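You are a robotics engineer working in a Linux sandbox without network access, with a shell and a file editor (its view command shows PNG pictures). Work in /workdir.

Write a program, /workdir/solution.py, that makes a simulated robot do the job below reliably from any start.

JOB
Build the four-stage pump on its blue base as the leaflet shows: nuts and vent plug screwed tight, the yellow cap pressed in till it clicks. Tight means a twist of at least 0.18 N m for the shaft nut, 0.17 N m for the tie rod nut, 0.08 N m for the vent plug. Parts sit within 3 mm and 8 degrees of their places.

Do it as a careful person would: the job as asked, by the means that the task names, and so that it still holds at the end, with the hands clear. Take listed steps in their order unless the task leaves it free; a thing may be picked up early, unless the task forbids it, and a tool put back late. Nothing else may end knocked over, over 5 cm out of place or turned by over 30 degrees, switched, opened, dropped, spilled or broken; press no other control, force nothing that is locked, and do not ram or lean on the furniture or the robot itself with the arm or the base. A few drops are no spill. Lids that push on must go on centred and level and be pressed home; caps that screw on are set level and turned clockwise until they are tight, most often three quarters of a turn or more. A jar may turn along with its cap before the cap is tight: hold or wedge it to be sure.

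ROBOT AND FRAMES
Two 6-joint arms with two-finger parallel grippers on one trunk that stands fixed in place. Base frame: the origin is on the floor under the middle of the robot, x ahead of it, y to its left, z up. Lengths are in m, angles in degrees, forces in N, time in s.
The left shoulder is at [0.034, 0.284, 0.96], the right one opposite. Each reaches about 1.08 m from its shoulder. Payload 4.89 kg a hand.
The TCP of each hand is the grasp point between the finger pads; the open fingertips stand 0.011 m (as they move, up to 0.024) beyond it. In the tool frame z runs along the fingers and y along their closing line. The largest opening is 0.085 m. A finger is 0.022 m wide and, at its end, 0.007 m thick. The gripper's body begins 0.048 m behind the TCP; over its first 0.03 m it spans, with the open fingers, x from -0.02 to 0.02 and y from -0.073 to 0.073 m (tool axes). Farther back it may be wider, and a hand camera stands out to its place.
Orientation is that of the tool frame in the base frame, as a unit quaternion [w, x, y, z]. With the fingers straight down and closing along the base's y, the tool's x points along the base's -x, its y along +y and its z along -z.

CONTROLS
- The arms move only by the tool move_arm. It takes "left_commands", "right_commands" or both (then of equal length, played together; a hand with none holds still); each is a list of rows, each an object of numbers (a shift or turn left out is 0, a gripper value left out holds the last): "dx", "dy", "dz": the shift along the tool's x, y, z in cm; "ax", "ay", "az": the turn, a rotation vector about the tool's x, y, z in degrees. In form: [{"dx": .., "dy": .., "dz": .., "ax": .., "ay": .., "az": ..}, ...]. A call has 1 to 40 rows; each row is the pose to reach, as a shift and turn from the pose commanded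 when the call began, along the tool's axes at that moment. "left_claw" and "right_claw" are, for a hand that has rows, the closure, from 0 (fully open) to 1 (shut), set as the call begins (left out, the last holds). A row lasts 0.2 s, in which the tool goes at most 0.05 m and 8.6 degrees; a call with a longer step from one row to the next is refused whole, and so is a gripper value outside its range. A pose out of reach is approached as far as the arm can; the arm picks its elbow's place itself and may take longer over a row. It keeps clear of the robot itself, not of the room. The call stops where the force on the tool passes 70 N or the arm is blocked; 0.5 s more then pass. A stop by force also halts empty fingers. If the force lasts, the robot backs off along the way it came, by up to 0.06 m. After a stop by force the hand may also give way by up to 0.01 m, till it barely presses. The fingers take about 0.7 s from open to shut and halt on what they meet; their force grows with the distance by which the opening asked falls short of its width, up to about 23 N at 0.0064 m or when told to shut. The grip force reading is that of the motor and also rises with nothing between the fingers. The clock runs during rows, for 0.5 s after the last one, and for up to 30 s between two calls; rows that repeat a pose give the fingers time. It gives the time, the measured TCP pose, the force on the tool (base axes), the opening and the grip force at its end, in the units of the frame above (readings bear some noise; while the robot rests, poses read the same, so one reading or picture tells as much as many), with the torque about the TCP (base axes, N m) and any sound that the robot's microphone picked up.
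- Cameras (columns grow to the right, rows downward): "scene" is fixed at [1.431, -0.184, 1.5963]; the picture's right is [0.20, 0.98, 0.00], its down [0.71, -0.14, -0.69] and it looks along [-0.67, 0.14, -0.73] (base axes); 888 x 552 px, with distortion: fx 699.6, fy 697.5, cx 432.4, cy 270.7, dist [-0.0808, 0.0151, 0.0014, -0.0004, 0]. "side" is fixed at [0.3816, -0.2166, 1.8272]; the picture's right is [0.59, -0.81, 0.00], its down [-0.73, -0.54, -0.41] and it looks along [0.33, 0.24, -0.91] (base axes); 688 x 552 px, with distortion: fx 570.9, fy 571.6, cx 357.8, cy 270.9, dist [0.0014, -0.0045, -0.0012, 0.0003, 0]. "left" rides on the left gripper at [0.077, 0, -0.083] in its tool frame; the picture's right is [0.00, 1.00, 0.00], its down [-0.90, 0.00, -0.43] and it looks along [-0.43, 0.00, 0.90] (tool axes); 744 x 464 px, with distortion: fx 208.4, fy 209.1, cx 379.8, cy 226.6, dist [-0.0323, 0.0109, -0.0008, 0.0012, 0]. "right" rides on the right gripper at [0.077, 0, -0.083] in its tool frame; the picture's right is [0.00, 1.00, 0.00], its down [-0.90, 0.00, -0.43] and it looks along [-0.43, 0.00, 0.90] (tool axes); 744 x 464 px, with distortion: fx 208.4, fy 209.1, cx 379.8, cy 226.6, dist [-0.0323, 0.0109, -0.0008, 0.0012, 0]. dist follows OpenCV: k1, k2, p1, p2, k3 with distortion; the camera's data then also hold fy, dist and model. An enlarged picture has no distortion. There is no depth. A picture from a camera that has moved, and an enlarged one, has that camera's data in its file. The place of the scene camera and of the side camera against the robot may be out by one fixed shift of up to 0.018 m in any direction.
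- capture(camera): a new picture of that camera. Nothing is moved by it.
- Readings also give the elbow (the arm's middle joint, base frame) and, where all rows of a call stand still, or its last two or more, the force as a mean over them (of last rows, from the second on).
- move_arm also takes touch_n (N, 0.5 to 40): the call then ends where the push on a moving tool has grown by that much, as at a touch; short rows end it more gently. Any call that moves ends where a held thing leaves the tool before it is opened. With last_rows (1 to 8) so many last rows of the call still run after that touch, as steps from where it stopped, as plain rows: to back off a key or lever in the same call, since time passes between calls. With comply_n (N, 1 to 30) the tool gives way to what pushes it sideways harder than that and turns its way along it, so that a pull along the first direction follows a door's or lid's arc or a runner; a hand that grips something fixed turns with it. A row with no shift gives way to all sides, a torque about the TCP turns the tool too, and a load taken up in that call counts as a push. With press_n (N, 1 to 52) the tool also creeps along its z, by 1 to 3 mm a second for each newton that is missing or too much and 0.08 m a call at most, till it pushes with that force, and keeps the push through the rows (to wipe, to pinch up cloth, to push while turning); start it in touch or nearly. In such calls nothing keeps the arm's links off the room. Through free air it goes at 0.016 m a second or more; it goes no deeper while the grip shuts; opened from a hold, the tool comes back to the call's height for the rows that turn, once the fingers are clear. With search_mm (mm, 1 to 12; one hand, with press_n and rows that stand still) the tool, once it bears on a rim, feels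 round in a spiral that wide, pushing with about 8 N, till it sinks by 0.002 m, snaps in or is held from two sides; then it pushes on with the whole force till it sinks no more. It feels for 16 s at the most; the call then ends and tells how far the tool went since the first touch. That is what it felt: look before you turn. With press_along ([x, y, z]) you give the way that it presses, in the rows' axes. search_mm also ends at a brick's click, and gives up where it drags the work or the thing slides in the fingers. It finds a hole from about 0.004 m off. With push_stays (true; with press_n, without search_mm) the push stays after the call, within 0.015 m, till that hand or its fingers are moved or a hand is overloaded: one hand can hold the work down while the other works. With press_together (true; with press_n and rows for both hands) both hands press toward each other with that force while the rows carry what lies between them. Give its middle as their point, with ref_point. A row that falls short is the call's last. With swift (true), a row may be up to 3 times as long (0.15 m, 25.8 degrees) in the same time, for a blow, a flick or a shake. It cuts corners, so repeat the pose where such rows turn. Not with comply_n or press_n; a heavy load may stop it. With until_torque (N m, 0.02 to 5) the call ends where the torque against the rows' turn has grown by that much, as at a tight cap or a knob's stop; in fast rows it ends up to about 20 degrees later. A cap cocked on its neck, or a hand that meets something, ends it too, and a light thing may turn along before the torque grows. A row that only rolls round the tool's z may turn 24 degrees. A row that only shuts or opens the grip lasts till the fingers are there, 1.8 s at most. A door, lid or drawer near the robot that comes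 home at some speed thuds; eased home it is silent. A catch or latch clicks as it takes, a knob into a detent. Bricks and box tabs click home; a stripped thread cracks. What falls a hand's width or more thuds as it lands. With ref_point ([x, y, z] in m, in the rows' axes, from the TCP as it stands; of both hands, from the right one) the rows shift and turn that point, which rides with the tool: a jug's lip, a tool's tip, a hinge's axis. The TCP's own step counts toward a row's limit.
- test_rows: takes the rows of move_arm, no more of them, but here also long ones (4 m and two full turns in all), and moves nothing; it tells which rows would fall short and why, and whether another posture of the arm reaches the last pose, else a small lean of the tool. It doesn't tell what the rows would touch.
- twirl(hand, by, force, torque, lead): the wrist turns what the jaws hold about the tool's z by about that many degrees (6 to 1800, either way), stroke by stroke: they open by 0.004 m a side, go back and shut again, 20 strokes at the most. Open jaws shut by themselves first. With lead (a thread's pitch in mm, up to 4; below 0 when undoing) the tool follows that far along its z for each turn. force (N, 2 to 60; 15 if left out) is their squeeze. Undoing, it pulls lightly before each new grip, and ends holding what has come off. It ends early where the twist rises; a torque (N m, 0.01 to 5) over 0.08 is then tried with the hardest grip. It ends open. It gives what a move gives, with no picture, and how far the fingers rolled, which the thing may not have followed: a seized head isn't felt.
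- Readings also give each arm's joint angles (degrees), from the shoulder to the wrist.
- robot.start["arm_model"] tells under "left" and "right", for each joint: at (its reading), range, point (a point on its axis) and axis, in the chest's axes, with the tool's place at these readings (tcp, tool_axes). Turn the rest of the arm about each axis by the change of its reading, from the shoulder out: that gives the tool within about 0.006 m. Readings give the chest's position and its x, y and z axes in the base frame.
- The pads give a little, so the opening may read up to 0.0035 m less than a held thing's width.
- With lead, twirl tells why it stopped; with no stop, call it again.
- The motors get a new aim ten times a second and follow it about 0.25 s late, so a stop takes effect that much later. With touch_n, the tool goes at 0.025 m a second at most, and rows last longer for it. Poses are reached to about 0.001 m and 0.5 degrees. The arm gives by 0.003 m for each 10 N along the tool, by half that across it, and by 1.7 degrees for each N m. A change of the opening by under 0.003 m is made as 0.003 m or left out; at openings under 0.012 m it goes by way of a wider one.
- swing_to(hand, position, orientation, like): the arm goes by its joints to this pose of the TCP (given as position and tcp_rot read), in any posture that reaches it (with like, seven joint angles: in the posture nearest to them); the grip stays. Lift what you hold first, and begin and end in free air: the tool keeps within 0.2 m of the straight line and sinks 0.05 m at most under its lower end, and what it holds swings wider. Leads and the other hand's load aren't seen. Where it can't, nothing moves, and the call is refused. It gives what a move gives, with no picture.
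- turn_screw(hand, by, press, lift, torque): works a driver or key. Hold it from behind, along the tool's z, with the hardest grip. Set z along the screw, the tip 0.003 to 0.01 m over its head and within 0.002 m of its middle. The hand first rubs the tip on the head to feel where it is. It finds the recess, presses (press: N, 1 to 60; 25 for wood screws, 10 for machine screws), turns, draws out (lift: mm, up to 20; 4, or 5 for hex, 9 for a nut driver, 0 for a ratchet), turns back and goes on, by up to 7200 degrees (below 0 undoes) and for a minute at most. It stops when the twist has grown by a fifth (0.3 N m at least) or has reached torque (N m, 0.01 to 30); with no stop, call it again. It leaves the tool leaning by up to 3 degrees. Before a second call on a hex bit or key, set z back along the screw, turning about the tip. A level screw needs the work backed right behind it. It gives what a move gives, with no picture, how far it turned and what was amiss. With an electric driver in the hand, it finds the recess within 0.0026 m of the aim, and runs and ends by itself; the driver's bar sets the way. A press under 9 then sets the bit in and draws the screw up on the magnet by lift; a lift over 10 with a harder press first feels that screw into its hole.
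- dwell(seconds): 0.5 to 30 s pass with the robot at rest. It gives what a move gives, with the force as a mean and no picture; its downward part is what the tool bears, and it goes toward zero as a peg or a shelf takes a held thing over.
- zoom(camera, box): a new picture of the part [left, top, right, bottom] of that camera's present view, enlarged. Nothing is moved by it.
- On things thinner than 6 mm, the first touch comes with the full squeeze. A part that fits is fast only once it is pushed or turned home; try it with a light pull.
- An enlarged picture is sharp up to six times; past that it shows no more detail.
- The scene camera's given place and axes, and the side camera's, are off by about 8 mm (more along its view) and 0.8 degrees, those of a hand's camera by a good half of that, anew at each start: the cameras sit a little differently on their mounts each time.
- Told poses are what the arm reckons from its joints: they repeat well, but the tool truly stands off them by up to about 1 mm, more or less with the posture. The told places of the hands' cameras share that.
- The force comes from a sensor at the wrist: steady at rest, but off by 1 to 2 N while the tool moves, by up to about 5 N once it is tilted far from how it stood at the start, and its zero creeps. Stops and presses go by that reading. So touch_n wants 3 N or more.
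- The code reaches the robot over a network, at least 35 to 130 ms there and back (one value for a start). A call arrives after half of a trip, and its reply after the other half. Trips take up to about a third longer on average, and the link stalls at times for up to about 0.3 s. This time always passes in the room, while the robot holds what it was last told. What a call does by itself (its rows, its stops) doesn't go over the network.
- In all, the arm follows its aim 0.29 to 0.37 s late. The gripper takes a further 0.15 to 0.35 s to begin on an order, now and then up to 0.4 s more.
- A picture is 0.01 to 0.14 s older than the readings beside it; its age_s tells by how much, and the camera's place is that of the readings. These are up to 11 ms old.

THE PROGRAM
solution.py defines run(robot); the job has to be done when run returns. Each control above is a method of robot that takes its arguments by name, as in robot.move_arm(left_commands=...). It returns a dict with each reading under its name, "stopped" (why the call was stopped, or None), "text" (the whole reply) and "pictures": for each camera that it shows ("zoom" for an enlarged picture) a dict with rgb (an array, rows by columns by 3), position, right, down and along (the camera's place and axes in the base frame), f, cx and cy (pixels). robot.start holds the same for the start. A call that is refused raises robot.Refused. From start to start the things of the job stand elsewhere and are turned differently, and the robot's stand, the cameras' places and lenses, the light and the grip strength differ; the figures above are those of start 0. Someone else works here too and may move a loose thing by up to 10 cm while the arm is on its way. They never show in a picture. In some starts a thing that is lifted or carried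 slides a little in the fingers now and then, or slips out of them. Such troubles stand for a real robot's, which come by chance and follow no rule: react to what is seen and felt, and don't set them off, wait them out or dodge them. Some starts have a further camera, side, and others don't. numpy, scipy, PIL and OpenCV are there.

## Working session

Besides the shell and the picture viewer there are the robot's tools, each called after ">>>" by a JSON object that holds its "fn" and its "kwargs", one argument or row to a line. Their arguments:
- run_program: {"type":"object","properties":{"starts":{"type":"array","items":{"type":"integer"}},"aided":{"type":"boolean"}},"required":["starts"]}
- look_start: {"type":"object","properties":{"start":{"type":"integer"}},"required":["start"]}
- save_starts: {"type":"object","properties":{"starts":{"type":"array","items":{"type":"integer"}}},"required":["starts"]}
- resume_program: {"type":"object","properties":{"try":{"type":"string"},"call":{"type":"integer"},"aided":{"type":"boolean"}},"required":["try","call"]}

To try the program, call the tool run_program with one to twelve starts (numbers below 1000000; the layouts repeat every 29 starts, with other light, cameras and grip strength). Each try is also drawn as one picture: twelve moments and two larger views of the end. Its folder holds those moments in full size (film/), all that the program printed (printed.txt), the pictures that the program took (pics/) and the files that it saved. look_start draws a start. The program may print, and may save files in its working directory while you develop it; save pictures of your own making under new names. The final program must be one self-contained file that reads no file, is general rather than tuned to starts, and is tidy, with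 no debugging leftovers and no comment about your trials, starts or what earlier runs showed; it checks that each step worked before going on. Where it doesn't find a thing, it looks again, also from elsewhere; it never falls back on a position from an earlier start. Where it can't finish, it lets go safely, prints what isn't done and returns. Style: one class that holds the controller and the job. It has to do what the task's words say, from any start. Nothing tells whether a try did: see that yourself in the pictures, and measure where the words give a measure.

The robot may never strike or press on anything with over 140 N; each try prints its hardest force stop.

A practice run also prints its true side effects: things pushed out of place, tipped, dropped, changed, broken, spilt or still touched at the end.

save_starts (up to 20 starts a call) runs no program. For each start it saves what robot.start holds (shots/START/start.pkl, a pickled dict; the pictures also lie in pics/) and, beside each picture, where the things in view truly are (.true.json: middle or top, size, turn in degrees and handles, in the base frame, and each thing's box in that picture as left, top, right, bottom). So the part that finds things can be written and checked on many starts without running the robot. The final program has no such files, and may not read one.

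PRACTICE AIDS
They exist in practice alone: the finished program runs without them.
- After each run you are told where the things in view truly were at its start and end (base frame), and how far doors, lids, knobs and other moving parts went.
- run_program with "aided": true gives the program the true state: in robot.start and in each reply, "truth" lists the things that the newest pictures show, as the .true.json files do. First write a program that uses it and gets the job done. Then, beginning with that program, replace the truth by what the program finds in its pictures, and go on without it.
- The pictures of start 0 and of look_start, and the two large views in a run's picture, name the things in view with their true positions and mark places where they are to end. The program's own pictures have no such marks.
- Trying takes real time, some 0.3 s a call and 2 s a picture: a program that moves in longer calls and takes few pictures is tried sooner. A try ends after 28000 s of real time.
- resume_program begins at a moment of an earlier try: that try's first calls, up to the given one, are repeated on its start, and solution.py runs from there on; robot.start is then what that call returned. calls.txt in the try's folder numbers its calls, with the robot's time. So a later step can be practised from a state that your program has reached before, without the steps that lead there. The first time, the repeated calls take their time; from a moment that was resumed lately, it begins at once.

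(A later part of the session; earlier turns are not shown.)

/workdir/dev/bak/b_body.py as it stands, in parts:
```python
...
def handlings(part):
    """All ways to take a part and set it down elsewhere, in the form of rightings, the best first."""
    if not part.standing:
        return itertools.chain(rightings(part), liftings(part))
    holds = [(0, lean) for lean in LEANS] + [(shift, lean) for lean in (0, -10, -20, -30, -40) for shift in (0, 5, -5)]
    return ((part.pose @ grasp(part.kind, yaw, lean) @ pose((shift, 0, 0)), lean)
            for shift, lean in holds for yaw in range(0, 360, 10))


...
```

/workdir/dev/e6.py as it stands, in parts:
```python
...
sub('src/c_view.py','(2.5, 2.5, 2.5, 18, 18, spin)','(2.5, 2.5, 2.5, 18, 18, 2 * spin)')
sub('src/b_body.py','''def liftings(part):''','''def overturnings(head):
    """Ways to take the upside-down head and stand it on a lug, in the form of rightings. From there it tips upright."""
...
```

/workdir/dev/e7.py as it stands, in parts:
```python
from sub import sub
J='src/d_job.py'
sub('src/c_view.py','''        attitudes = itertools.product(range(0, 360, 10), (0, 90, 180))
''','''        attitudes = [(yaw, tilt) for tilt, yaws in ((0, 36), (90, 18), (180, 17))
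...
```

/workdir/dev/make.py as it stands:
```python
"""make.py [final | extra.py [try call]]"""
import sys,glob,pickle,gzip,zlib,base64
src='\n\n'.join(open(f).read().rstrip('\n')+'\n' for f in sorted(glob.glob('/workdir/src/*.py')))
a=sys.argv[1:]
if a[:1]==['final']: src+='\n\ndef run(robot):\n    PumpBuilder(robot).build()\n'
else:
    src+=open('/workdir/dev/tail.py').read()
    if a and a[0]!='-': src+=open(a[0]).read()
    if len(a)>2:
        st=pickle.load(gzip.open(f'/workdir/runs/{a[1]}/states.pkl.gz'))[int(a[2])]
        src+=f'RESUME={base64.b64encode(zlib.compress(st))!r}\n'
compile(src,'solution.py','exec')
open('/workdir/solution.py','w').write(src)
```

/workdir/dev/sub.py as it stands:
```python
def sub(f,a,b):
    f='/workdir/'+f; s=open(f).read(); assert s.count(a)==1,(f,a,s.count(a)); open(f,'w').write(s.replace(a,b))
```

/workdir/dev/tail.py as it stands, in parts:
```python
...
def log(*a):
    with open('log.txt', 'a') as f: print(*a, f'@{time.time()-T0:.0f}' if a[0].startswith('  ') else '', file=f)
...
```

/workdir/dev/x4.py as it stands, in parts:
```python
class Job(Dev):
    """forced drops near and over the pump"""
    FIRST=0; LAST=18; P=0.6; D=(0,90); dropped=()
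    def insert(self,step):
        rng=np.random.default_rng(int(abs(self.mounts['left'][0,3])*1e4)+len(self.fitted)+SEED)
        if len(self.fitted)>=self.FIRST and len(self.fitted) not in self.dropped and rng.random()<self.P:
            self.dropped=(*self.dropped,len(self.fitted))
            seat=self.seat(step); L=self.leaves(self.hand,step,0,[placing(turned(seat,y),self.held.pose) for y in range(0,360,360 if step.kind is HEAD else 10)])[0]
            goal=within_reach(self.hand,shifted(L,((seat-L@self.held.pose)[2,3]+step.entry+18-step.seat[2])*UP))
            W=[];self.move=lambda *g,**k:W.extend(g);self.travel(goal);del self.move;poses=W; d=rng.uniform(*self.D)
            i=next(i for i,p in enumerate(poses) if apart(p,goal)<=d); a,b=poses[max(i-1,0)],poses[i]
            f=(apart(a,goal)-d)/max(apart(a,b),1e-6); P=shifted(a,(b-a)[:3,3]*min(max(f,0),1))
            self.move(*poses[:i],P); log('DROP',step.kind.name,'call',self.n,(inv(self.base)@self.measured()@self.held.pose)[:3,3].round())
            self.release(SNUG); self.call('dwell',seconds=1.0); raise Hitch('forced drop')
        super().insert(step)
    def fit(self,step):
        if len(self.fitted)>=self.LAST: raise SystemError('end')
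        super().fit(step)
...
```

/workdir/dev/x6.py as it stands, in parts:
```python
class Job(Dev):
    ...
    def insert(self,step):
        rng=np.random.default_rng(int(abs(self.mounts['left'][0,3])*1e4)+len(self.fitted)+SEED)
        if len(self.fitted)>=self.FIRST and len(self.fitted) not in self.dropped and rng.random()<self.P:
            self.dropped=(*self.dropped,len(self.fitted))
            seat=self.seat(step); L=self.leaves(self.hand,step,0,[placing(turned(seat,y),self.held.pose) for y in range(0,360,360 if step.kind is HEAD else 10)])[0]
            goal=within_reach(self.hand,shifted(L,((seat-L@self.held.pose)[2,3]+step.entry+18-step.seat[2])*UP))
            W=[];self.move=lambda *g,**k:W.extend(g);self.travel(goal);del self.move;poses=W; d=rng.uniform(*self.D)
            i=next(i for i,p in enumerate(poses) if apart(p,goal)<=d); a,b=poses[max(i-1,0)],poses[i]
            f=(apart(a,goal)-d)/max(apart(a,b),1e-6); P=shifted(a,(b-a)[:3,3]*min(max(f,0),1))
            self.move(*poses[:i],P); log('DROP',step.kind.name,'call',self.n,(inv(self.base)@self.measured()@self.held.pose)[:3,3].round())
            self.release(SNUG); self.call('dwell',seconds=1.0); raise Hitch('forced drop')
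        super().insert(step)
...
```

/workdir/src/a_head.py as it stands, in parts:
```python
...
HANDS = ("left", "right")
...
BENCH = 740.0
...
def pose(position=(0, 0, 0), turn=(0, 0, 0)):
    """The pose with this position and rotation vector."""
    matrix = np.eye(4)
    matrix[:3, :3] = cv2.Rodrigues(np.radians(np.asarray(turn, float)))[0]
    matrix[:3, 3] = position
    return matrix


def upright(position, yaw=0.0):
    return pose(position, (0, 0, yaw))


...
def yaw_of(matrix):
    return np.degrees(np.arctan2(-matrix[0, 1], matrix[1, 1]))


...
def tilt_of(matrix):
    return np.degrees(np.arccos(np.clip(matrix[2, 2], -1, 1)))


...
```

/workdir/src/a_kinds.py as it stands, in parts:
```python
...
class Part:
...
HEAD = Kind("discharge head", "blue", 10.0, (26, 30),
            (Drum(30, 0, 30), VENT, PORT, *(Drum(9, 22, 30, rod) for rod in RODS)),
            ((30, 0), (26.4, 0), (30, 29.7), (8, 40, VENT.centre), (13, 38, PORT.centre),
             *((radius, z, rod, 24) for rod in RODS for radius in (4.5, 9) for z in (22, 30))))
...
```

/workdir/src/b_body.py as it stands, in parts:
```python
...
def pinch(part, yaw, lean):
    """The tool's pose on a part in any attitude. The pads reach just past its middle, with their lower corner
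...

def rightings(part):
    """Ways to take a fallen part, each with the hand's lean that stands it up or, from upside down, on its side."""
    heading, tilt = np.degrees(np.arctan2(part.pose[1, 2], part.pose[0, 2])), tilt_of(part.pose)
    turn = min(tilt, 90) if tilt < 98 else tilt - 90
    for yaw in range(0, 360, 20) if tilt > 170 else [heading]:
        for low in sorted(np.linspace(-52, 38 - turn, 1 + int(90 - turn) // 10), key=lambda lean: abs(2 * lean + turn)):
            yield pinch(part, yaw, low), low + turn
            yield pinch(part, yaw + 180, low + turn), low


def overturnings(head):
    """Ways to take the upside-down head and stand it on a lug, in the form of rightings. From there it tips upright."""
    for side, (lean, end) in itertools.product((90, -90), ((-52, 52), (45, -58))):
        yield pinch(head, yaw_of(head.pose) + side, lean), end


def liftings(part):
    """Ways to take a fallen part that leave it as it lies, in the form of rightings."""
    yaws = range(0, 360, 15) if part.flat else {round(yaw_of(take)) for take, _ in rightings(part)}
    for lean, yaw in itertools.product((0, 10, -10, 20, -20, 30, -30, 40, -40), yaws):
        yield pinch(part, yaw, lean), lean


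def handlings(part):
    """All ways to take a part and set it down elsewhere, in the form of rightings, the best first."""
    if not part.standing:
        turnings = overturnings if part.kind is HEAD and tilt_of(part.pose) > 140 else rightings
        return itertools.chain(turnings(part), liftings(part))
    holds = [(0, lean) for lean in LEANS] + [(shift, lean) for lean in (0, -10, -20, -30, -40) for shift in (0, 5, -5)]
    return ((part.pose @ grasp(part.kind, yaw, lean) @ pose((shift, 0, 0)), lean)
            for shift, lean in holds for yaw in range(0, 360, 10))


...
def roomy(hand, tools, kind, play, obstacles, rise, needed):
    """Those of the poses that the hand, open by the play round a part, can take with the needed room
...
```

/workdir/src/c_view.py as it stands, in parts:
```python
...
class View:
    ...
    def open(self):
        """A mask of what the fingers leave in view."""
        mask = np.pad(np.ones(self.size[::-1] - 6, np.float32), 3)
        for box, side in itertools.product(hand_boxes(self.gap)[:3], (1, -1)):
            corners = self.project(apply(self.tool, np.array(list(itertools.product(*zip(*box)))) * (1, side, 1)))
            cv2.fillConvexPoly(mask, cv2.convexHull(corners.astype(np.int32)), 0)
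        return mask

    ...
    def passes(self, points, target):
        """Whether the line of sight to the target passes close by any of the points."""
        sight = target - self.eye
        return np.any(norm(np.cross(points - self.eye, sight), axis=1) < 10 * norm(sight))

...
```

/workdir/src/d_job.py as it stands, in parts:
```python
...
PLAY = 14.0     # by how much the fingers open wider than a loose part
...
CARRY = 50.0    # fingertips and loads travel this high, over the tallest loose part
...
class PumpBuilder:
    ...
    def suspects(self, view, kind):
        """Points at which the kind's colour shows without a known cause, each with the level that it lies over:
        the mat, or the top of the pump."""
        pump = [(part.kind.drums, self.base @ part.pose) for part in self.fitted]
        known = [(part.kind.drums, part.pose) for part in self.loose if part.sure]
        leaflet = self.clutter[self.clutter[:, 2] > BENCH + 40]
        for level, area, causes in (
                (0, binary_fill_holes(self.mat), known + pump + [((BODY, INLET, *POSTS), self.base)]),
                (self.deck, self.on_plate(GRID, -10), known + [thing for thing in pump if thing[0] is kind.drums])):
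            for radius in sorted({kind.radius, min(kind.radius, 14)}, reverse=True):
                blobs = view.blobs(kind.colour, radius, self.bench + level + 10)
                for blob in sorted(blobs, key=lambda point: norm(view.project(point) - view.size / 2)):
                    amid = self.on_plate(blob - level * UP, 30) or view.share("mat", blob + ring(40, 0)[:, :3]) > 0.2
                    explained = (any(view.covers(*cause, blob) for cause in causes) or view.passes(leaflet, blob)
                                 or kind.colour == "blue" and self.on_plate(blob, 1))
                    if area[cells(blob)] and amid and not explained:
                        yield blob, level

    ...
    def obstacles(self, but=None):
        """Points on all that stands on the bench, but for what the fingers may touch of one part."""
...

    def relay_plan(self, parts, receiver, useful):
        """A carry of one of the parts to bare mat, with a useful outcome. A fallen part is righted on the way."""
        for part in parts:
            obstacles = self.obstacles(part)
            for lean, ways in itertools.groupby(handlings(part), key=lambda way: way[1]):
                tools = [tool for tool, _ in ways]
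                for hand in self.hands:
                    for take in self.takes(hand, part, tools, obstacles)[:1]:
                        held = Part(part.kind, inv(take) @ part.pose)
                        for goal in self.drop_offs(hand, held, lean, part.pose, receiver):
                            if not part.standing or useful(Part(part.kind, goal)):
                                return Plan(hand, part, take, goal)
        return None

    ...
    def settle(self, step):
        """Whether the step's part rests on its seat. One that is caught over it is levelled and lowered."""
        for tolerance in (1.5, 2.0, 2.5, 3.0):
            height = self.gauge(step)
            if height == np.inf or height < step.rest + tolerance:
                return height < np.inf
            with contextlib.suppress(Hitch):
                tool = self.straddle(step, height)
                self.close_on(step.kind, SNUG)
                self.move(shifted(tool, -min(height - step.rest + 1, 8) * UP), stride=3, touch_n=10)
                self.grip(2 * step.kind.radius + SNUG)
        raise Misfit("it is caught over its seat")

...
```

```bash
cd /workdir && cat > dev/lg.sh <<'EOF'
#!/bin/bash
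grep -vE "^  |^STEP|forced drop" /workdir/runs/$1/log.txt | tr -s ' ' | sed -E 's/discharge head|shaft nut|tie rod nut|vent plug|impeller|sleeve|chamber//; s/score 0\./s/; s/([0-9])\.[0-9]*([] ])/\1\2/g; s/ call / /; s/EXAMINE/EX/; s/(PLAN [a-z]* +)\[[^]]*\] [01] /\1/' | cut -c1-130
EOF
chmod +x dev/lg.sh; dev/lg.sh 026_start38 | head -90
```

```text
EX  263 [756 77 749] 0 True [747 72 752] tilt 90 s83 level 0 
NUDGE  calls 263 268 [755 77 752] [727 69 780 0 20] 
HITCH 12  268 Hitch no hand can bring it to its place 
EX  278 [740 65 749] 0 True [741 64 739] tilt 0 s86 level 0 
PLAN left  take [-50 0 ] goal False 
HITCH 12  287 Hitch it slipped out of the fingers 
EX  297 [757 52 749] 0 True [749 57 752] tilt 90 s87 level 0 
PLAN left  take [-33 20] goal [667 76 752 0 90 -0 ] 
EX  319 [676 80 749] 0 True [667 80 753 ] tilt 91 s84 level 0 
PLAN left  take [-1 0] goal [683 139 753 -0 90 0] 
EX  341 [693 135 749] 0 True [683 136 753] tilt 91 s84 level 0 
PLAN left  take [-0 0] goal [651 92 753 0 91 0] 
EX  363 [660 92 749] 0 True [651 93 752] tilt 91 s78 level 0 
PLAN left  take [-1 0] goal [683 140 752 0 90 -0] 
EX  385 [692 138 749] 0 True [683 139 752] tilt 90 s81 level 0 
PLAN left  take [-1 0] goal [651 92 752 0 90 -0] 
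EX  407 [661 91 749] 0 True [651 91 752] tilt 91 s86 level 0 
PLAN left  take [-1 0] goal [683 140 752 0 90 -0] 
EX  429 [693 137 749] 0 True [683 139 753] tilt 91 s84 level 0 
NUDGE  calls 429 434 [692 139 752] [669 141 782 -0 0] 
HITCH 12  434 Hitch no hand can bring it to its place 
EX  444 [672 139 749] 0 True [672 139 739] tilt 0 s89 level 0 
PLAN left  take [-1 0 ] goal False 
DROP  452 [-100 1 162] 
EX  464 [738 65 749] 0 True [734 57 752] tilt 90 s87 level 0 
PLAN left  take [ 81 -52 ] goal [676 76 739 0 -0 0 ] 
PLAN left  take [-0 0 ] goal False 
DROP  483 [-45 -0 162] 
GAUGE  490 inf 
EX  500 [790 3 749] 0 True [788 6 748] tilt 0 s81 level 8 
PLAN left  take [60 18] goal [708 -52 739 0 -0 -60 ] 
PLAN left  take [-0 0 ] goal False 
HITCH 12  520 Hitch it slipped out of the fingers 
EX  530 [728 -5 749] 0 True [729 -6 754] tilt 179 s72 level 0 
PLAN left  take [120 -52] goal [683 -52 752 91 53 90 ] 
EX  553 [692 -55 749] 0 True [682 -54 753] tilt 91 s82 level 0 
PLAN left  take [-0 0] goal [731 -84 753 -0 91 0] 
EX  575 [741 -86 749] 0 True [731 -84 753] tilt 91 s88 level 0 
PLAN left  take [-0 0] goal [683 -52 753 -0 91 0] 
EX  597 [693 -52 749] 0 True [683 -51 753] tilt 91 s81 level 0 
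PLAN left  take [-1 0] goal [731 -84 753 -0 91 0 ] 
EX  619 [740 -84 749] 0 True [731 -84 753 ] tilt 91 s86 level 0 
PLAN left  take [-0 0] goal [683 -51 753 0 90 -0] 
EX  641 [692 -51 749] 0 True [683 -51 752] tilt 91 s83 level 0 
PLAN left  take [-1 0] goal [731 -84 752 -0 90 0] 
EX  663 [741 -85 749] 0 True [731 -83 753] tilt 91 s86 level 0 
NUDGE  calls 663 668 [740 -83 752 ] [718 -86 781 -0 0] 
HITCH 12  668 Hitch no hand can bring it to its place 
EX  678 [720 -84 749] 0 True [721 -83 739] tilt 0 s88 level 0 
PLAN left  take [3 0 ] goal False 
DROP  686 [-94 -68 50] 
EX  698 [738 -19 749] 0 True [739 -19 739] tilt 0 s92 level 0 
PLAN left  take [-3 0 ] goal False 
DROP  706 [-31 -0 163] 
GAUGE  713 inf 
EX  723 [714 40 749] 0 True [714 39 739] tilt 0 s85 level 0 
PLAN left  take [22 0 ] goal False 
DROP  731 [-70 0 161] 
EX  743 [733 29 749] 0 True [734 30 754] tilt 180 s72 level 0 
PLAN left  take [120 -52] goal [683 -36 752 91 52 90 ] 
EX  765 [691 -33 749] 0 True [682 -33 753] tilt 92 s86 level 0 
PLAN left  take [1 0] goal [715 -83 753 0 91 -0] 
EX  787 [725 -87 749] 0 True [715 -85 752] tilt 91 s83 level 0 
PLAN left  take [-1 0] goal [683 -35 752 0 90 -0] 
HITCH 12  796 Hitch it slipped out of the fingers 
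EX  806 [724 -87 749] 0 True [715 -85 752] tilt 90 s88 level 0 
PLAN left  take [-4 0] goal [683 -36 752 -0 90 0] 
EX  828 [692 -37 749] 0 True [683 -36 752] tilt 91 s84 level 0 
PLAN left  take [-1 0] goal [715 -84 752 -0 90 0] 
HITCH 12  837 Hitch it slipped out of the fingers 
EX  847 [708 -85 749] 0 True [707 -86 739] tilt 0 s89 level 0 
PLAN left  take [-3 0 ] goal False 
HITCH 12  856 Hitch it slipped out of the fingers 
EX  866 [724 -52 749] 0 True [723 -53 739] tilt 0 s85 level 0 
PLAN left  take [-3 0 ] goal False 
DROP  874 [-50 -0 161] 
GAUGE  881 inf 
EX  891 [714 16 749] 0 True [714 25 752] tilt 89 s85 level 0 
PLAN left  take [10 0] goal [692 -36 739 -0 0 -10 ] 
PLAN left  take [-91 -52 ] goal [660 28 739 0 -0 -0 ] 
PLAN left  take [0 0 ] goal False 
DROP  920 [-90 1 162] 
EX  932 [742 48 749] 0 True [743 48 739] tilt 0 s89 level 0 
PLAN left  take [39 0 ] goal False 
```

```bash
cd /workdir/dev && cat > e8.py <<'EOF'
from sub import sub
J='src/d_job.py';B='src/b_body.py'
s=open('/workdir/'+B).read()
a=s.index('def rightings(part):');b=s.index('def liftings(part):')
s=s[:a]+'''def rightings(part):
    """Ways to take a fallen part, each with the hand's lean that stands it up or, from upside down, on its side.
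    The upside-down head is stood on a lug instead, from where it tips upright."""
    heading, tilt = np.degrees(np.arctan2(part.pose[1, 2], part.pose[0, 2])), tilt_of(part.pose)
    if part.kind is HEAD and tilt > 140:
        return [(pinch(part, yaw_of(part.pose) + side, lean), end)
                for lean, end in ((-52, 52), (45, -58)) for side in (90, -90)]
    turn = min(tilt, 90) if tilt < 98 else tilt - 90
    yaws = range(0, 360, 20) if tilt > 170 else [heading]
    lows = sorted(np.linspace(-52, 38 - turn, 1 + int(90 - turn) // 10), key=lambda low: abs(2 * low + turn))
    return [(pinch(part, yaw + side, lean), end)
            for low in lows for side, lean, end in ((0, low, low + turn), (180, low + turn, low)) for yaw in yaws]


'''+s[b:]
open('/workdir/'+B,'w').write(s)
sub(B,'''        turnings = overturnings if part.kind is HEAD and tilt_of(part.pose) > 140 else rightings
        return itertools.chain(turnings(part), liftings(part))
''','''        return itertools.chain(rightings(part), liftings(part))
''')
sub(J,'''    def relay_plan(self, parts, receiver, useful):''','''    def can_stand(self, part):
        """Whether a part stands, or lies so that a hand can right it with room to spare."""
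        return part.standing or any(roomy(hand, [take for take, _ in rightings(part) if abs(yaw_of(take)) < 120],
                                          part.kind, PLAY, self.obstacles(), CARRY + 10, 6) for hand in HANDS)

    def relay_plan(self, parts, receiver, useful):''')
sub(J,"if not part.standing or useful(Part(part.kind, goal)):","if (useful if part.standing else self.can_stand)(Part(part.kind, goal)):")
sub(J,"self.clutter[:, 2] > BENCH + 40]","self.clutter[:, 2] > BENCH + 20]")
sub('src/c_view.py','< 10 * norm(sight))','< 12 * norm(sight))')
EOF
python3 e8.py && cd .. && sed 's/FIRST=0; LAST=18; P=0.6; D=(0,90)/FIRST=0; LAST=12; P=0.5; D=(5,100)/' dev/x4.py > dev/x6.py && cat >> dev/x6.py <<'EOF'
class Job(Job):
    def sweep(self): return itertools.islice(super().sweep(),12)
    def persist(self,name,action):
        import io
        with contextlib.redirect_stdout(io.StringIO()): super().persist(name,action)
    def fit(self,step):
        if getattr(self,'lost',0): raise SystemError('lost')
        super().fit(step)
EOF
sed -i 's/if apart(p,goal)<=d);/if apart(p,goal)<=d and p[2,3]>880);/' dev/x6.py; python3 dev/make.py dev/x6.py; awk 'length>120{print FILENAME": "FNR}' src/*.py
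```

```text
src/c_view.py: 163
src/d_job.py: 197
```

>>> {"fn": "run_program", "kwargs": {
  "starts": [59,60,61,63,66,69]
}}

```text
start 59: the program ran to its end; ended at 1147 s after 528 calls; force stops 0; side effects: none; picture: runs/027_start59/film.png
truly, at the start (base frame, m): stage impeller middle [0.772, 0.135, 0.745], turned 12.0 degrees; stage sleeve middle [0.933, 0.223, 0.745], turned 126.0 degrees; stage chamber middle [0.663, -0.278, 0.752], turned -83.0 degrees; stage impeller middle [0.928, 0.293, 0.745], turned -63.0 degrees; stage sleeve middle [0.93, 0.119, 0.745], turned 16.0 degrees; stage chamber middle [0.924, -0.458, 0.752], turned -37.0 degrees; stage impeller middle [0.727, -0.002, 0.745], turned 97.0 degrees; stage sleeve middle [1.047, 0.293, 0.745], turned 91.0 degrees; stage chamber middle [0.782, -0.14, 0.752], turned -33.0 degrees; stage impeller middle [0.657, 0.077, 0.745], turned -60.0 degrees; stage sleeve middle [0.642, 0.263, 0.745], turned 56.0 degrees; stage chamber middle [0.685, -0.175, 0.752], turned -103.0 degrees; discharge head middle [0.93, -0.265, 0.76], turned 1.0 degrees; shaft nut middle [0.974, 0.391, 0.747], turned 98.0 degrees; tie rod nut middle [0.956, 0.077, 0.747], turned -67.0 degrees; tie rod nut middle [0.906, -0.177, 0.747], turned -32.0 degrees
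truly, at the end (base frame, m): stage impeller middle [0.772, 0.135, 0.745], turned 12.0 degrees; stage sleeve middle [0.755, 0.106, 0.748], turned 96.0 degrees; stage chamber middle [0.836, -0.002, 0.817], turned -124.0 degrees; stage impeller middle [0.835, 0.0, 0.787], turned -96.0 degrees; stage sleeve middle [0.835, 0.0, 0.82], turned 69.0 degrees; stage chamber middle [0.924, -0.458, 0.752], turned -37.0 degrees; stage impeller middle [0.727, -0.002, 0.745], turned 97.0 degrees; stage sleeve middle [1.047, 0.293, 0.745], turned 91.0 degrees; stage chamber middle [0.78, -0.153, 0.77], turned -88.0 degrees; stage impeller middle [0.835, 0.0, 0.809], turned -119.0 degrees; stage sleeve middle [0.835, 0.0, 0.798], turned 14.0 degrees; stage chamber middle [0.835, 0.001, 0.79], turned -178.0 degrees; discharge head middle [0.93, -0.265, 0.76], turned 1.0 degrees; shaft nut middle [0.974, 0.391, 0.747], turned 98.0 degrees; tie rod nut middle [0.956, 0.077, 0.747], turned -67.0 degrees; tie rod nut middle [0.906, -0.177, 0.747], turned -32.0 degrees
Not fitted: chamber, impeller, sleeve, chamber, impeller, sleeve, chamber, shaft nut, discharge head, tie rod nut, tie rod nut, vent plug, cap
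fitted 5 calls 528 t 1147.2 cpu 156

start 60: the program ran to its end; ended at 884 s after 375 calls; force stops 0; side effects: ms sleeve3 on the floor; picture: runs/027_start60/film.png
truly, at the start (base frame, m): stage impeller middle [0.868, 0.432, 0.745], turned -22.0 degrees; stage sleeve middle [0.911, 0.104, 0.745], turned -53.0 degrees; stage chamber middle [0.946, -0.095, 0.752], turned 4.0 degrees; stage impeller middle [0.724, 0.242, 0.745], turned 78.0 degrees; stage sleeve middle [0.672, 0.117, 0.745], turned -127.0 degrees; stage chamber middle [0.721, -0.144, 0.752], turned -174.0 degrees; stage impeller middle [0.724, 0.049, 0.745], turned 160.0 degrees; stage sleeve middle [0.657, 0.348, 0.745], turned 95.0 degrees; stage chamber middle [1.011, -0.306, 0.752], turned 1.0 degrees; stage impeller middle [0.91, 0.229, 0.745], turned -7.0 degrees; stage sleeve middle [0.736, 0.351, 0.745], turned -128.0 degrees; stage chamber middle [0.807, -0.037, 0.752], turned 152.0 degrees; discharge head middle [0.822, -0.166, 0.76], turned 75.0 degrees; shaft nut middle [0.958, 0.316, 0.747], turned -177.0 degrees; tie rod nut middle [0.928, 0.011, 0.747], turned -91.0 degrees; tie rod nut middle [0.8, 0.261, 0.747], turned 12.0 degrees
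truly, at the end (base frame, m): stage impeller middle [0.835, 0.1, 0.787], turned 19.0 degrees; stage sleeve middle [0.902, 0.106, 0.745], turned -41.0 degrees; stage chamber middle [0.836, 0.099, 0.812], turned 76.0 degrees; stage impeller middle [0.736, 0.098, 0.745], turned 123.0 degrees; stage sleeve middle [0.835, 0.1, 0.798], turned -160.0 degrees; stage chamber middle [0.835, 0.1, 0.79], turned 144.0 degrees; stage impeller middle [0.835, 0.1, 0.831], turned 60.0 degrees; stage sleeve middle [0.835, 0.099, 0.82], turned 55.0 degrees; stage chamber middle [1.011, -0.306, 0.752], turned 1.0 degrees; stage impeller middle [0.835, 0.1, 0.809], turned 31.0 degrees; stage sleeve middle [-2.105, -4.949, 0.009], turned 133.0 degrees; stage chamber middle [0.735, 0.096, 0.752], turned 97.0 degrees; discharge head middle [0.822, -0.166, 0.76], turned 75.0 degrees; shaft nut middle [0.958, 0.316, 0.747], turned -177.0 degrees; tie rod nut middle [0.928, 0.011, 0.747], turned -91.0 degrees; tie rod nut middle [0.8, 0.261, 0.747], turned 12.0 degrees
Not fitted: sleeve, chamber, impeller, sleeve, chamber, shaft nut, discharge head, tie rod nut, tie rod nut, vent plug, cap
fitted 7 calls 375 t 884.2 cpu 128

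start 61: the program ran to its end; ended at 1072 s after 505 calls; force stops 0; side effects: none; picture: runs/027_start61/film.png
truly, at the start (base frame, m): stage impeller middle [0.961, 0.412, 0.745], turned 71.0 degrees; stage sleeve middle [0.854, 0.236, 0.745], turned 92.0 degrees; stage chamber middle [0.762, -0.189, 0.752], turned 165.0 degrees; stage impeller middle [0.775, 0.176, 0.745], turned -26.0 degrees; stage sleeve middle [0.708, 0.033, 0.745], turned 170.0 degrees; stage chamber middle [0.656, -0.231, 0.752], turned 47.0 degrees; stage impeller middle [0.699, 0.132, 0.745], turned 106.0 degrees; stage sleeve middle [0.655, 0.261, 0.745], turned 28.0 degrees; stage chamber middle [0.689, -0.102, 0.752], turned -5.0 degrees; stage impeller middle [0.964, 0.225, 0.745], turned 177.0 degrees; stage sleeve middle [0.745, 0.241, 0.745], turned -30.0 degrees; stage chamber middle [0.946, -0.016, 0.752], turned -161.0 degrees; discharge head middle [0.922, -0.145, 0.76], turned 24.0 degrees; shaft nut middle [0.781, 0.451, 0.747], turned -124.0 degrees; tie rod nut middle [0.633, 0.105, 0.747], turned 141.0 degrees; tie rod nut middle [0.64, 0.053, 0.747], turned -51.0 degrees
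truly, at the end (base frame, m): stage impeller middle [0.961, 0.412, 0.745], turned 71.0 degrees; stage sleeve middle [0.835, 0.05, 0.798], turned 125.0 degrees; stage chamber middle [0.839, 0.05, 0.796], turned -134.0 degrees; stage impeller middle [0.835, 0.05, 0.787], turned -64.0 degrees; stage sleeve middle [0.8, 0.049, 0.784], turned -19.0 degrees; stage chamber middle [0.656, -0.231, 0.752], turned 47.0 degrees; stage impeller middle [0.699, 0.132, 0.745], turned 106.0 degrees; stage sleeve middle [0.655, 0.261, 0.745], turned 28.0 degrees; stage chamber middle [0.728, -0.077, 0.77], turned -91.0 degrees; stage impeller middle [0.964, 0.225, 0.745], turned 177.0 degrees; stage sleeve middle [0.745, 0.241, 0.745], turned -30.0 degrees; stage chamber middle [0.838, 0.051, 0.819], turned -85.0 degrees; discharge head middle [0.922, -0.145, 0.76], turned 24.0 degrees; shaft nut middle [0.781, 0.451, 0.747], turned -124.0 degrees; tie rod nut middle [0.633, 0.105, 0.747], turned 141.0 degrees; tie rod nut middle [0.64, 0.053, 0.747], turned -51.0 degrees
Not fitted: chamber, impeller, sleeve, chamber, impeller, sleeve, chamber, impeller, sleeve, chamber, shaft nut, discharge head, tie rod nut, tie rod nut, vent plug, cap
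fitted 2 calls 505 t 1072.2 cpu 157

start 63: the program ran to its end; ended at 1720 s after 718 calls; force stops 0; side effects: none; picture: runs/027_start63/film.png
truly, at the start (base frame, m): stage impeller middle [1.101, 0.367, 0.745], turned 122.0 degrees; stage sleeve middle [0.82, 0.212, 0.745], turned -155.0 degrees; stage chamber middle [0.675, 0.107, 0.752], turned 76.0 degrees; stage impeller middle [0.891, 0.394, 0.745], turned 174.0 degrees; stage sleeve middle [0.942, -0.06, 0.745], turned -133.0 degrees; stage chamber middle [0.695, -0.418, 0.752], turned -17.0 degrees; stage impeller middle [0.806, 0.376, 0.745], turned -71.0 degrees; stage sleeve middle [0.878, 0.291, 0.745], turned 27.0 degrees; stage chamber middle [0.692, -0.134, 0.752], turned -163.0 degrees; stage impeller middle [0.798, 0.306, 0.745], turned 88.0 degrees; stage sleeve middle [0.685, 0.401, 0.745], turned 64.0 degrees; stage chamber middle [0.975, -0.336, 0.752], turned -110.0 degrees; discharge head middle [0.852, -0.167, 0.76], turned 6.0 degrees; shaft nut middle [0.77, 0.229, 0.747], turned -129.0 degrees; tie rod nut middle [0.744, 0.357, 0.747], turned -15.0 degrees; tie rod nut middle [0.776, -0.063, 0.747], turned 167.0 degrees
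truly, at the end (base frame, m): stage impeller middle [1.101, 0.367, 0.745], turned 122.0 degrees; stage sleeve middle [0.82, 0.212, 0.745], turned -155.0 degrees; stage chamber middle [0.829, 0.051, 0.858], turned 80.0 degrees; stage impeller middle [0.707, 0.065, 0.745], turned 138.0 degrees; stage sleeve middle [0.942, -0.06, 0.745], turned -133.0 degrees; stage chamber middle [0.985, 0.023, 0.752], turned -124.0 degrees; stage impeller middle [0.835, 0.05, 0.787], turned -16.0 degrees; stage sleeve middle [0.835, 0.05, 0.798], turned 76.0 degrees; stage chamber middle [0.903, 0.036, 0.759], turned -7.0 degrees; stage impeller middle [0.798, 0.306, 0.745], turned 88.0 degrees; stage sleeve middle [0.685, 0.401, 0.745], turned 64.0 degrees; stage chamber middle [0.944, 0.073, 0.766], turned 55.0 degrees; discharge head middle [0.852, -0.167, 0.76], turned 6.0 degrees; shaft nut middle [0.77, 0.229, 0.747], turned -129.0 degrees; tie rod nut middle [0.744, 0.357, 0.747], turned -15.0 degrees; tie rod nut middle [0.776, -0.063, 0.747], turned 167.0 degrees
Not fitted: chamber, impeller, sleeve, chamber, impeller, sleeve, chamber, impeller, sleeve, chamber, shaft nut, discharge head, tie rod nut, tie rod nut, vent plug, cap
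fitted 2 calls 718 t 1720.3 cpu 332

start 66: the program ran to its end; ended at 840 s after 356 calls; force stops 0; side effects: none; picture: runs/027_start66/film.png
truly, at the start (base frame, m): stage impeller middle [0.681, 0.16, 0.745], turned -139.0 degrees; stage sleeve middle [0.782, 0.358, 0.745], turned -132.0 degrees; stage chamber middle [0.952, -0.005, 0.752], turned -52.0 degrees; stage impeller middle [0.67, 0.363, 0.745], turned 88.0 degrees; stage sleeve middle [0.796, 0.319, 0.745], turned 42.0 degrees; stage chamber middle [0.746, -0.384, 0.752], turned 176.0 degrees; stage impeller middle [0.811, 0.199, 0.745], turned 160.0 degrees; stage sleeve middle [0.692, 0.065, 0.745], turned 94.0 degrees; stage chamber middle [0.691, -0.03, 0.752], turned -66.0 degrees; stage impeller middle [0.943, 0.407, 0.745], turned -119.0 degrees; stage sleeve middle [0.894, 0.479, 0.745], turned -135.0 degrees; stage chamber middle [0.785, -0.224, 0.752], turned 11.0 degrees; discharge head middle [0.923, -0.365, 0.76], turned 52.0 degrees; shaft nut middle [0.757, 0.266, 0.747], turned 67.0 degrees; tie rod nut middle [0.93, -0.122, 0.747], turned 4.0 degrees; tie rod nut middle [0.92, 0.08, 0.747], turned -110.0 degrees
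truly, at the end (base frame, m): stage impeller middle [0.835, 0.05, 0.853], turned 99.0 degrees; stage sleeve middle [0.77, 0.05, 0.745], turned -164.0 degrees; stage chamber middle [0.952, -0.005, 0.752], turned -52.0 degrees; stage impeller middle [0.835, 0.05, 0.809], turned 48.0 degrees; stage sleeve middle [0.835, 0.05, 0.82], turned 1.0 degrees; stage chamber middle [0.835, 0.049, 0.834], turned -134.0 degrees; stage impeller middle [0.835, 0.05, 0.831], turned -99.0 degrees; stage sleeve middle [0.835, 0.05, 0.798], turned 136.0 degrees; stage chamber middle [0.835, 0.05, 0.79], turned -106.0 degrees; stage impeller middle [0.835, 0.05, 0.787], turned -165.0 degrees; stage sleeve middle [0.835, 0.05, 0.842], turned -145.0 degrees; stage chamber middle [0.835, 0.05, 0.812], turned 59.0 degrees; discharge head middle [0.923, -0.365, 0.76], turned 52.0 degrees; shaft nut middle [0.757, 0.266, 0.747], turned 67.0 degrees; tie rod nut middle [0.93, -0.122, 0.747], turned 4.0 degrees; tie rod nut middle [0.92, 0.08, 0.747], turned -110.0 degrees
Not fitted: sleeve, chamber, shaft nut, discharge head, tie rod nut, tie rod nut, vent plug, cap
fitted 10 calls 356 t 839.8 cpu 115

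start 69: the program ran to its end; ended at 541 s after 263 calls; force stops 0; side effects: none; picture: runs/027_start69/film.png
truly, at the start (base frame, m): stage impeller middle [0.852, 0.503, 0.745], turned 159.0 degrees; stage sleeve middle [0.954, 0.284, 0.745], turned 8.0 degrees; stage chamber middle [0.786, -0.031, 0.752], turned 97.0 degrees; stage impeller middle [0.773, 0.16, 0.745], turned 62.0 degrees; stage sleeve middle [0.891, 0.378, 0.745], turned 28.0 degrees; stage chamber middle [0.867, -0.281, 0.752], turned 154.0 degrees; stage impeller middle [0.755, 0.318, 0.745], turned 36.0 degrees; stage sleeve middle [0.945, 0.334, 0.745], turned 128.0 degrees; stage chamber middle [0.721, -0.295, 0.752], turned 160.0 degrees; stage impeller middle [0.792, 0.391, 0.745], turned 92.0 degrees; stage sleeve middle [0.825, 0.318, 0.745], turned 38.0 degrees; stage chamber middle [0.808, -0.131, 0.752], turned 78.0 degrees; discharge head middle [0.93, -0.018, 0.76], turned 21.0 degrees; shaft nut middle [0.759, 0.535, 0.747], turned -102.0 degrees; tie rod nut middle [0.795, 0.229, 0.747], turned 85.0 degrees; tie rod nut middle [0.772, 0.043, 0.747], turned 11.0 degrees
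truly, at the end (base frame, m): stage impeller middle [0.852, 0.503, 0.745], turned 159.0 degrees; stage sleeve middle [0.954, 0.284, 0.745], turned 8.0 degrees; stage chamber middle [0.786, -0.031, 0.752], turned 97.0 degrees; stage impeller middle [0.846, 0.149, 0.786], turned 18.0 degrees; stage sleeve middle [0.891, 0.378, 0.745], turned 28.0 degrees; stage chamber middle [0.867, -0.281, 0.752], turned 154.0 degrees; stage impeller middle [0.755, 0.318, 0.745], turned 36.0 degrees; stage sleeve middle [0.945, 0.334, 0.745], turned 128.0 degrees; stage chamber middle [0.721, -0.295, 0.752], turned 160.0 degrees; stage impeller middle [0.885, 0.15, 0.793], turned 128.0 degrees; stage sleeve middle [0.825, 0.318, 0.745], turned 38.0 degrees; stage chamber middle [0.808, -0.131, 0.752], turned 78.0 degrees; discharge head middle [0.93, -0.018, 0.76], turned 21.0 degrees; shaft nut middle [0.759, 0.535, 0.747], turned -102.0 degrees; tie rod nut middle [0.795, 0.229, 0.747], turned 85.0 degrees; tie rod nut middle [0.772, 0.043, 0.747], turned 11.0 degrees
Not fitted: impeller, sleeve, chamber, impeller, sleeve, chamber, impeller, sleeve, chamber, impeller, sleeve, chamber, shaft nut, discharge head, tie rod nut, tie rod nut, vent plug, cap
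fitted 0 calls 263 t 541.2 cpu 77
```

```bash
cd /workdir; for s in 59 60 61 63 66 69; do echo "== $s drops $(grep -c ^DROP runs/027_start$s/log.txt)"; dev/lg.sh 027_start$s | grep -vE "^(BASE|CAL|LOOSE)|goal False" | sed 's/it is caught over its seat/caught/; s/no hand can bring it to its place/nohand/; s/Misfit //; s/Hitch //' | tr -s ' ' | cut -c1-80 | head -42 | paste -sd'|' ; done
```

```text
== 59 drops 3
DROP 82 [-13 0 162] |GAUGE 89 inf |EX 99 [754 106 749] 0 True [749 105 747] tilt 90 s95 level 0 |DROP 120 [-59 0 161] |GAUGE 127 inf |EX 137 [703 23 749] 0 True [703 24 770] tilt 166 s94 level 0 |PLAN right take [-47 -38] goal [706 -94 769 -86 -38 -53] |SLID 148 [ 0 0 -0] [-0 0 0 ] 0 |SLID 150 [ 0 -0 -0 ] [-0 -1 0 ] 0 |SLID 152 [-0 0 0] [ 0 1 -0 ] 0 |EX 167 [725 -96 749] 0 True [706 -92 769] tilt 90 s74 level 0 |PLAN right take [-0 0] goal [ 766 -154 769 46 80 -47] |EX 189 [ 784 -153 749] 0 True [ 766 -154 769] tilt 90 s75 level 0 |PLAN right take [-0 0] goal [706 -94 769 -64 70 59] |EX 211 [725 -94 749] 0 True [705 -94 769] tilt 90 s77 level 0 |PLAN right take [-0 0] goal [ 773 -174 769 -76 64 76] |EX 233 [ 794 -173 749] 0 True [ 773 -174 769] tilt 90 s76 level 0 |PLAN right take [1 0] goal [706 -94 769 -61 73 61] |EX 255 [726 -92 749] 0 True [706 -94 769] tilt 90 s77 level 0 |PLAN right take [-0 0] goal [ 768 -153 769 53 77 -54] |EX 277 [ 787 -153 749] 0 True [ 767 -153 769] tilt 90 s74 level 0 |NUDGE calls 277 282 [ 684 -175 751 ] [ 685 -174 781 0 0] |HITCH 2 282 nohand |EX 292 [ 669 -210 749] 0 True [ 666 -209 739] tilt 0 s91 level 0 |SLID 301 [0 0 2] [ 0 -0 -0 ] 0 |HITCH 3 316 it slipped out of the fingers |EX 326 [664 51 749] 0 True [663 51 739] tilt 0 s96 level 0 |SLID 335 [0 0 2] [ 0 0 -0 ] 0 |SLID 351 [-0 0 1] [ 0 -0 0 ] 0 |EX 368 [ 665 -278 749] 0 True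 [ 662 -277 739] tilt 0 s86 level 0 |DROP 376 [ -7 -1 186] |GAUGE 383 6 |GAUGE 387 6 |GAUGE 391 7 |GAUGE 395 6 |HITCH 5 395 caught |GAUGE 405 6 |GAUGE 409 7 |GAUGE 413 7 |GAUGE 417 6 |HITCH 5 417 caught |GAUGE 427 6 
== 60 drops 4
DROP 69 [-99 -0 162] |EX 81 [733 98 749] 0 True [735 98 739] tilt 0 s96 level 0 |DROP 103 [ 62 8 161] |EX 115 [900 105 749] 0 True [901 105 739] tilt 0 s99 level 0 |DROP 138 [-77 -0 162] |EX 150 [712 -78 749] 0 True [711 -71 739] tilt 0 s95 level 0 |HITCH 5 199 it slipped out of the fingers |EX 209 [943 -89 749] 0 True [937 -87 739] tilt 0 s90 level 0 |HITCH 5 218 it slipped out of the fingers |EX 228 [932 -86 749] 0 True [926 -84 739] tilt 0 s94 level 0 |SLID 237 [1 0 5 ] [ 0 -0 0 ] 0 |DROP 265 [-52 1 162] |GAUGE 272 inf |EX 282 [944 164 749] 0 False |EX 288 [944 28 749] 0 False |EX 302 [843 165 749] 0 False |EX 308 [843 31 749] 0 False |EX 314 [835 99 852] 93 False |NUDGE calls 314 314 [901 105 745] [835 99 927 99 -0] |HITCH 7 314 nohand |EX 324 [900 105 749] 0 True [901 105 739] tilt 0 s85 level 0 |NUDGE calls 324 324 [901 105 745] [ 900 105 908 -100 0] |HITCH 7 324 nohand |EX 334 [901 104 749] 0 True [901 105 739] tilt 0 s84 level 0 |NUDGE calls 334 334 [901 105 745] [ 901 104 896 -100 0] |HITCH 7 334 nohand |EX 344 [900 105 749] 0 True [901 105 739] tilt 0 s83 level 0 |NUDGE calls 344 344 [901 105 745] [900 105 908 -99 0] |HITCH 7 344 nohand |EX 354 [900 105 749] 0 True [901 105 739] tilt 0 s83 level 0 |NUDGE calls 354 354 [901 105 745] [900 105 885 99 0] |HITCH 7 354 nohand |EX 364 [901 104 749] 0 True [901 105 739] tilt 0 s82 level 0 |NUDGE calls 364 364 [901 105 745] [901 105 908 -99 0] |HITCH 7 364 nohand |EX 374 [900 105 749] 0 True [901 105 739] tilt 0 s86 level 0 |NUDGE calls 374 374 [901 105 745] [900 105 896 99 -0] |HITCH 7 374 nohand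 
== 61 drops 2
DROP 82 [ -9 0 161] |GAUGE 89 inf |EX 99 [999 -17 749] 0 False |EX 105 [999 117 749] 0 False |EX 119 [902 -17 749] 0 False |EX 125 [901 118 749] 0 False |EX 131 [834 50 808] 49 True [832 52 795] tilt 90 s59 level 48 |NUDGE calls 131 131 [836 48 795] [835 50 883 -99 -0] |HITCH 1 131 nohand |HITCH 1 134 it is no longer where it was |EX 144 [881 181 749] 0 True [882 180 739] tilt 0 s99 level 0 |DROP 165 [-44 -1 177] |GAUGE 172 inf |EX 182 [708 23 749] 0 True [709 22 764] tilt 180 s92 level 0 |PLAN left take [-100 -52] goal [706 -78 769 -87 21 6] |EX 204 [724 -80 749] 0 True [705 -78 769] tilt 90 s80 level 0 |PLAN left take [-0 0] goal [709 1 769 -76 64 76 ] |EX 226 [729 -0 749] 0 True [709 1 769] tilt 90 s83 level 0 |PLAN left take [-1 0] goal [740 -95 769 -69 69 69] |SLID 235 [-1 -0 1] [-0 -0 0 ] 0 |SLID 237 [ 2 -0 -1] [0 0 0 ] 0 |EX 252 [758 -97 749] 0 True [740 -95 769] tilt 90 s79 level 0 |PLAN left take [1 0] goal [670 -61 769 -46 81 46] |SLID 261 [-2 -0 1] [-0 -0 0 ] 0 |EX 276 [688 -62 749] 0 True [668 -60 769] tilt 90 s74 level 0 |PLAN left take [-1 0] goal [ 763 -108 769 -97 45 97] |EX 299 [ 784 -107 749] 0 True [ 763 -108 769] tilt 90 s91 level 0 |PLAN right take [-0 0] goal [715 -76 769 -97 49 100] |EX 321 [733 -76 749] 0 True [715 -76 768] tilt 90 s87 level 0 |NUDGE calls 321 326 [ 762 -188 751 ] [ 762 -187 781 -0 0 ] |HITCH 2 326 nohand |EX 336 [ 756 -226 749] 0 True [ 756 -223 739] tilt 0 s96 level 0 |GLANCE failed 349 |GAUGE 354 8 |GAUGE 358 8 |GAUGE 362 8 |GAUGE 366 8 |HITCH 2 366 caught |GAUGE 376 7 |GAUGE 380 8 |GAUGE 384 7 |GAUGE 388 7 
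== 63 drops 2
DROP 69 [-67 -0 163] |EX 81 [705 65 749] 0 True [706 64 739] tilt 0 s94 level 0 |DROP 121 [-13 1 186] |GAUGE 128 inf |EX 138 [901 63 749] 0 False |EX 144 [896 23 749] 0 False |EX 154 [874 14 749] 0 False |EX 160 [879 -32 749] 0 False |EX 170 [ 783 -303 749] 0 False |EX 176 [919 87 749] 0 False |EX 182 [856 103 749] 0 False |EX 188 [926 124 749] 0 False |EX 194 [884 134 749] 0 False |EX 200 [ 765 -297 749] 0 False |EX 210 [948 32 749] 0 False |EX 216 [966 46 749] 0 False |EX 222 [834 49 808] 49 False |EX 228 [834 49 858] 82 True [840 51 852] tilt 68 s92 level 85 |NUDGE calls 228 228 [830 51 856] [834 49 933 100 0] |HITCH 2 228 nohand |GLANCE failed 248 |GAUGE 253 98 |GAUGE 265 98 |GAUGE 277 98 |GAUGE 289 99 |HITCH 2 296 caught |GAUGE 307 98 |GAUGE 319 99 |GAUGE 331 98 |GAUGE 343 99 |HITCH 2 350 caught |GAUGE 361 98 |GAUGE 373 99 |GAUGE 385 99 |GAUGE 397 99 |HITCH 2 404 caught |GAUGE 415 99 |GAUGE 427 inf |EX 437 [905 60 749] 0 False |EX 443 [884 69 749] 0 False |EX 449 [870 15 749] 0 False |EX 455 [893 6 749] 0 False 
== 66 drops 4
DROP 82 [-64 1 162] |EX 94 [767 49 750] 0 True [769 50 740] tilt 0 s91 level 0 |DROP 128 [-31 -1 174] |GAUGE 135 inf |EX 145 [696 15 750] 0 True [694 15 740] tilt 0 s92 level 0 |DROP 166 [-95 0 161] |EX 178 [730 60 750] 0 True [730 60 740] tilt 0 s94 level 0 |DROP 214 [-47 1 167] |GAUGE 221 inf |EX 231 [742 97 750] 0 True [744 100 740] tilt 0 s95 level 0 |NUDGE calls 285 285 [769 50 745] [834 49 870 -50 -0] |HITCH 10 285 nohand |EX 295 [768 49 750] 0 True [770 50 740] tilt 0 s90 level 0 |NUDGE calls 295 295 [770 50 745] [ 767 49 896 -100 0] |HITCH 10 295 nohand |EX 305 [767 50 750] 0 True [769 50 740] tilt 0 s90 level 0 |NUDGE calls 305 305 [769 50 745] [767 50 884 100 0] |HITCH 10 305 nohand |EX 315 [767 50 750] 0 True [769 50 740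] tilt 0 s84 level 0 |NUDGE calls 315 315 [769 50 745] [767 50 885 -99 0] |HITCH 10 315 nohand |EX 325 [767 50 750] 0 True [770 50 740] tilt 0 s83 level 0 |NUDGE calls 325 325 [770 50 745] [767 50 884 100 0] |HITCH 10 325 nohand |EX 335 [767 50 750] 0 True [770 50 740] tilt 0 s85 level 0 |NUDGE calls 335 335 [770 50 745] [767 50 885 100 0] |HITCH 10 335 nohand |EX 345 [768 51 750] 0 True [769 50 740] tilt 0 s91 level 0 |NUDGE calls 345 345 [769 50 745] [767 50 897 99 -0] |HITCH 10 345 nohand |EX 355 [767 50 750] 0 True [770 50 740] tilt 0 s86 level 0 |NUDGE calls 355 355 [770 50 745] [767 50 885 -99 0] |HITCH 10 355 nohand 
== 69 drops 1
DROP 69 [-38 -0 174] |GAUGE 76 inf |EX 88 [757 44 749] 0 False |EX 100 [885 150 797] 38 False |GLANCE failed 113 |GAUGE 118 7 |GAUGE 122 7 |GAUGE 126 6 |GAUGE 130 6 |HITCH 0 130 caught |GAUGE 140 7 |GAUGE 144 6 |GAUGE 148 6 |GAUGE 152 6 |HITCH 0 152 caught |GAUGE 162 6 |GAUGE 166 7 |GAUGE 170 7 |GAUGE 174 6 |HITCH 0 174 caught |GAUGE 184 6 |GAUGE 188 6 |GAUGE 192 6 |GAUGE 196 6 |HITCH 0 196 caught |GAUGE 206 6 |GAUGE 210 6 |GAUGE 214 6 |GAUGE 218 6 |HITCH 0 218 caught |GAUGE 228 6 |GAUGE 232 7 |GAUGE 236 6 |GAUGE 240 6 |HITCH 0 240 caught |GAUGE 250 5 |GAUGE 254 6 |GAUGE 258 6 |GAUGE 262 7 |HITCH 0 262 caught 
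```

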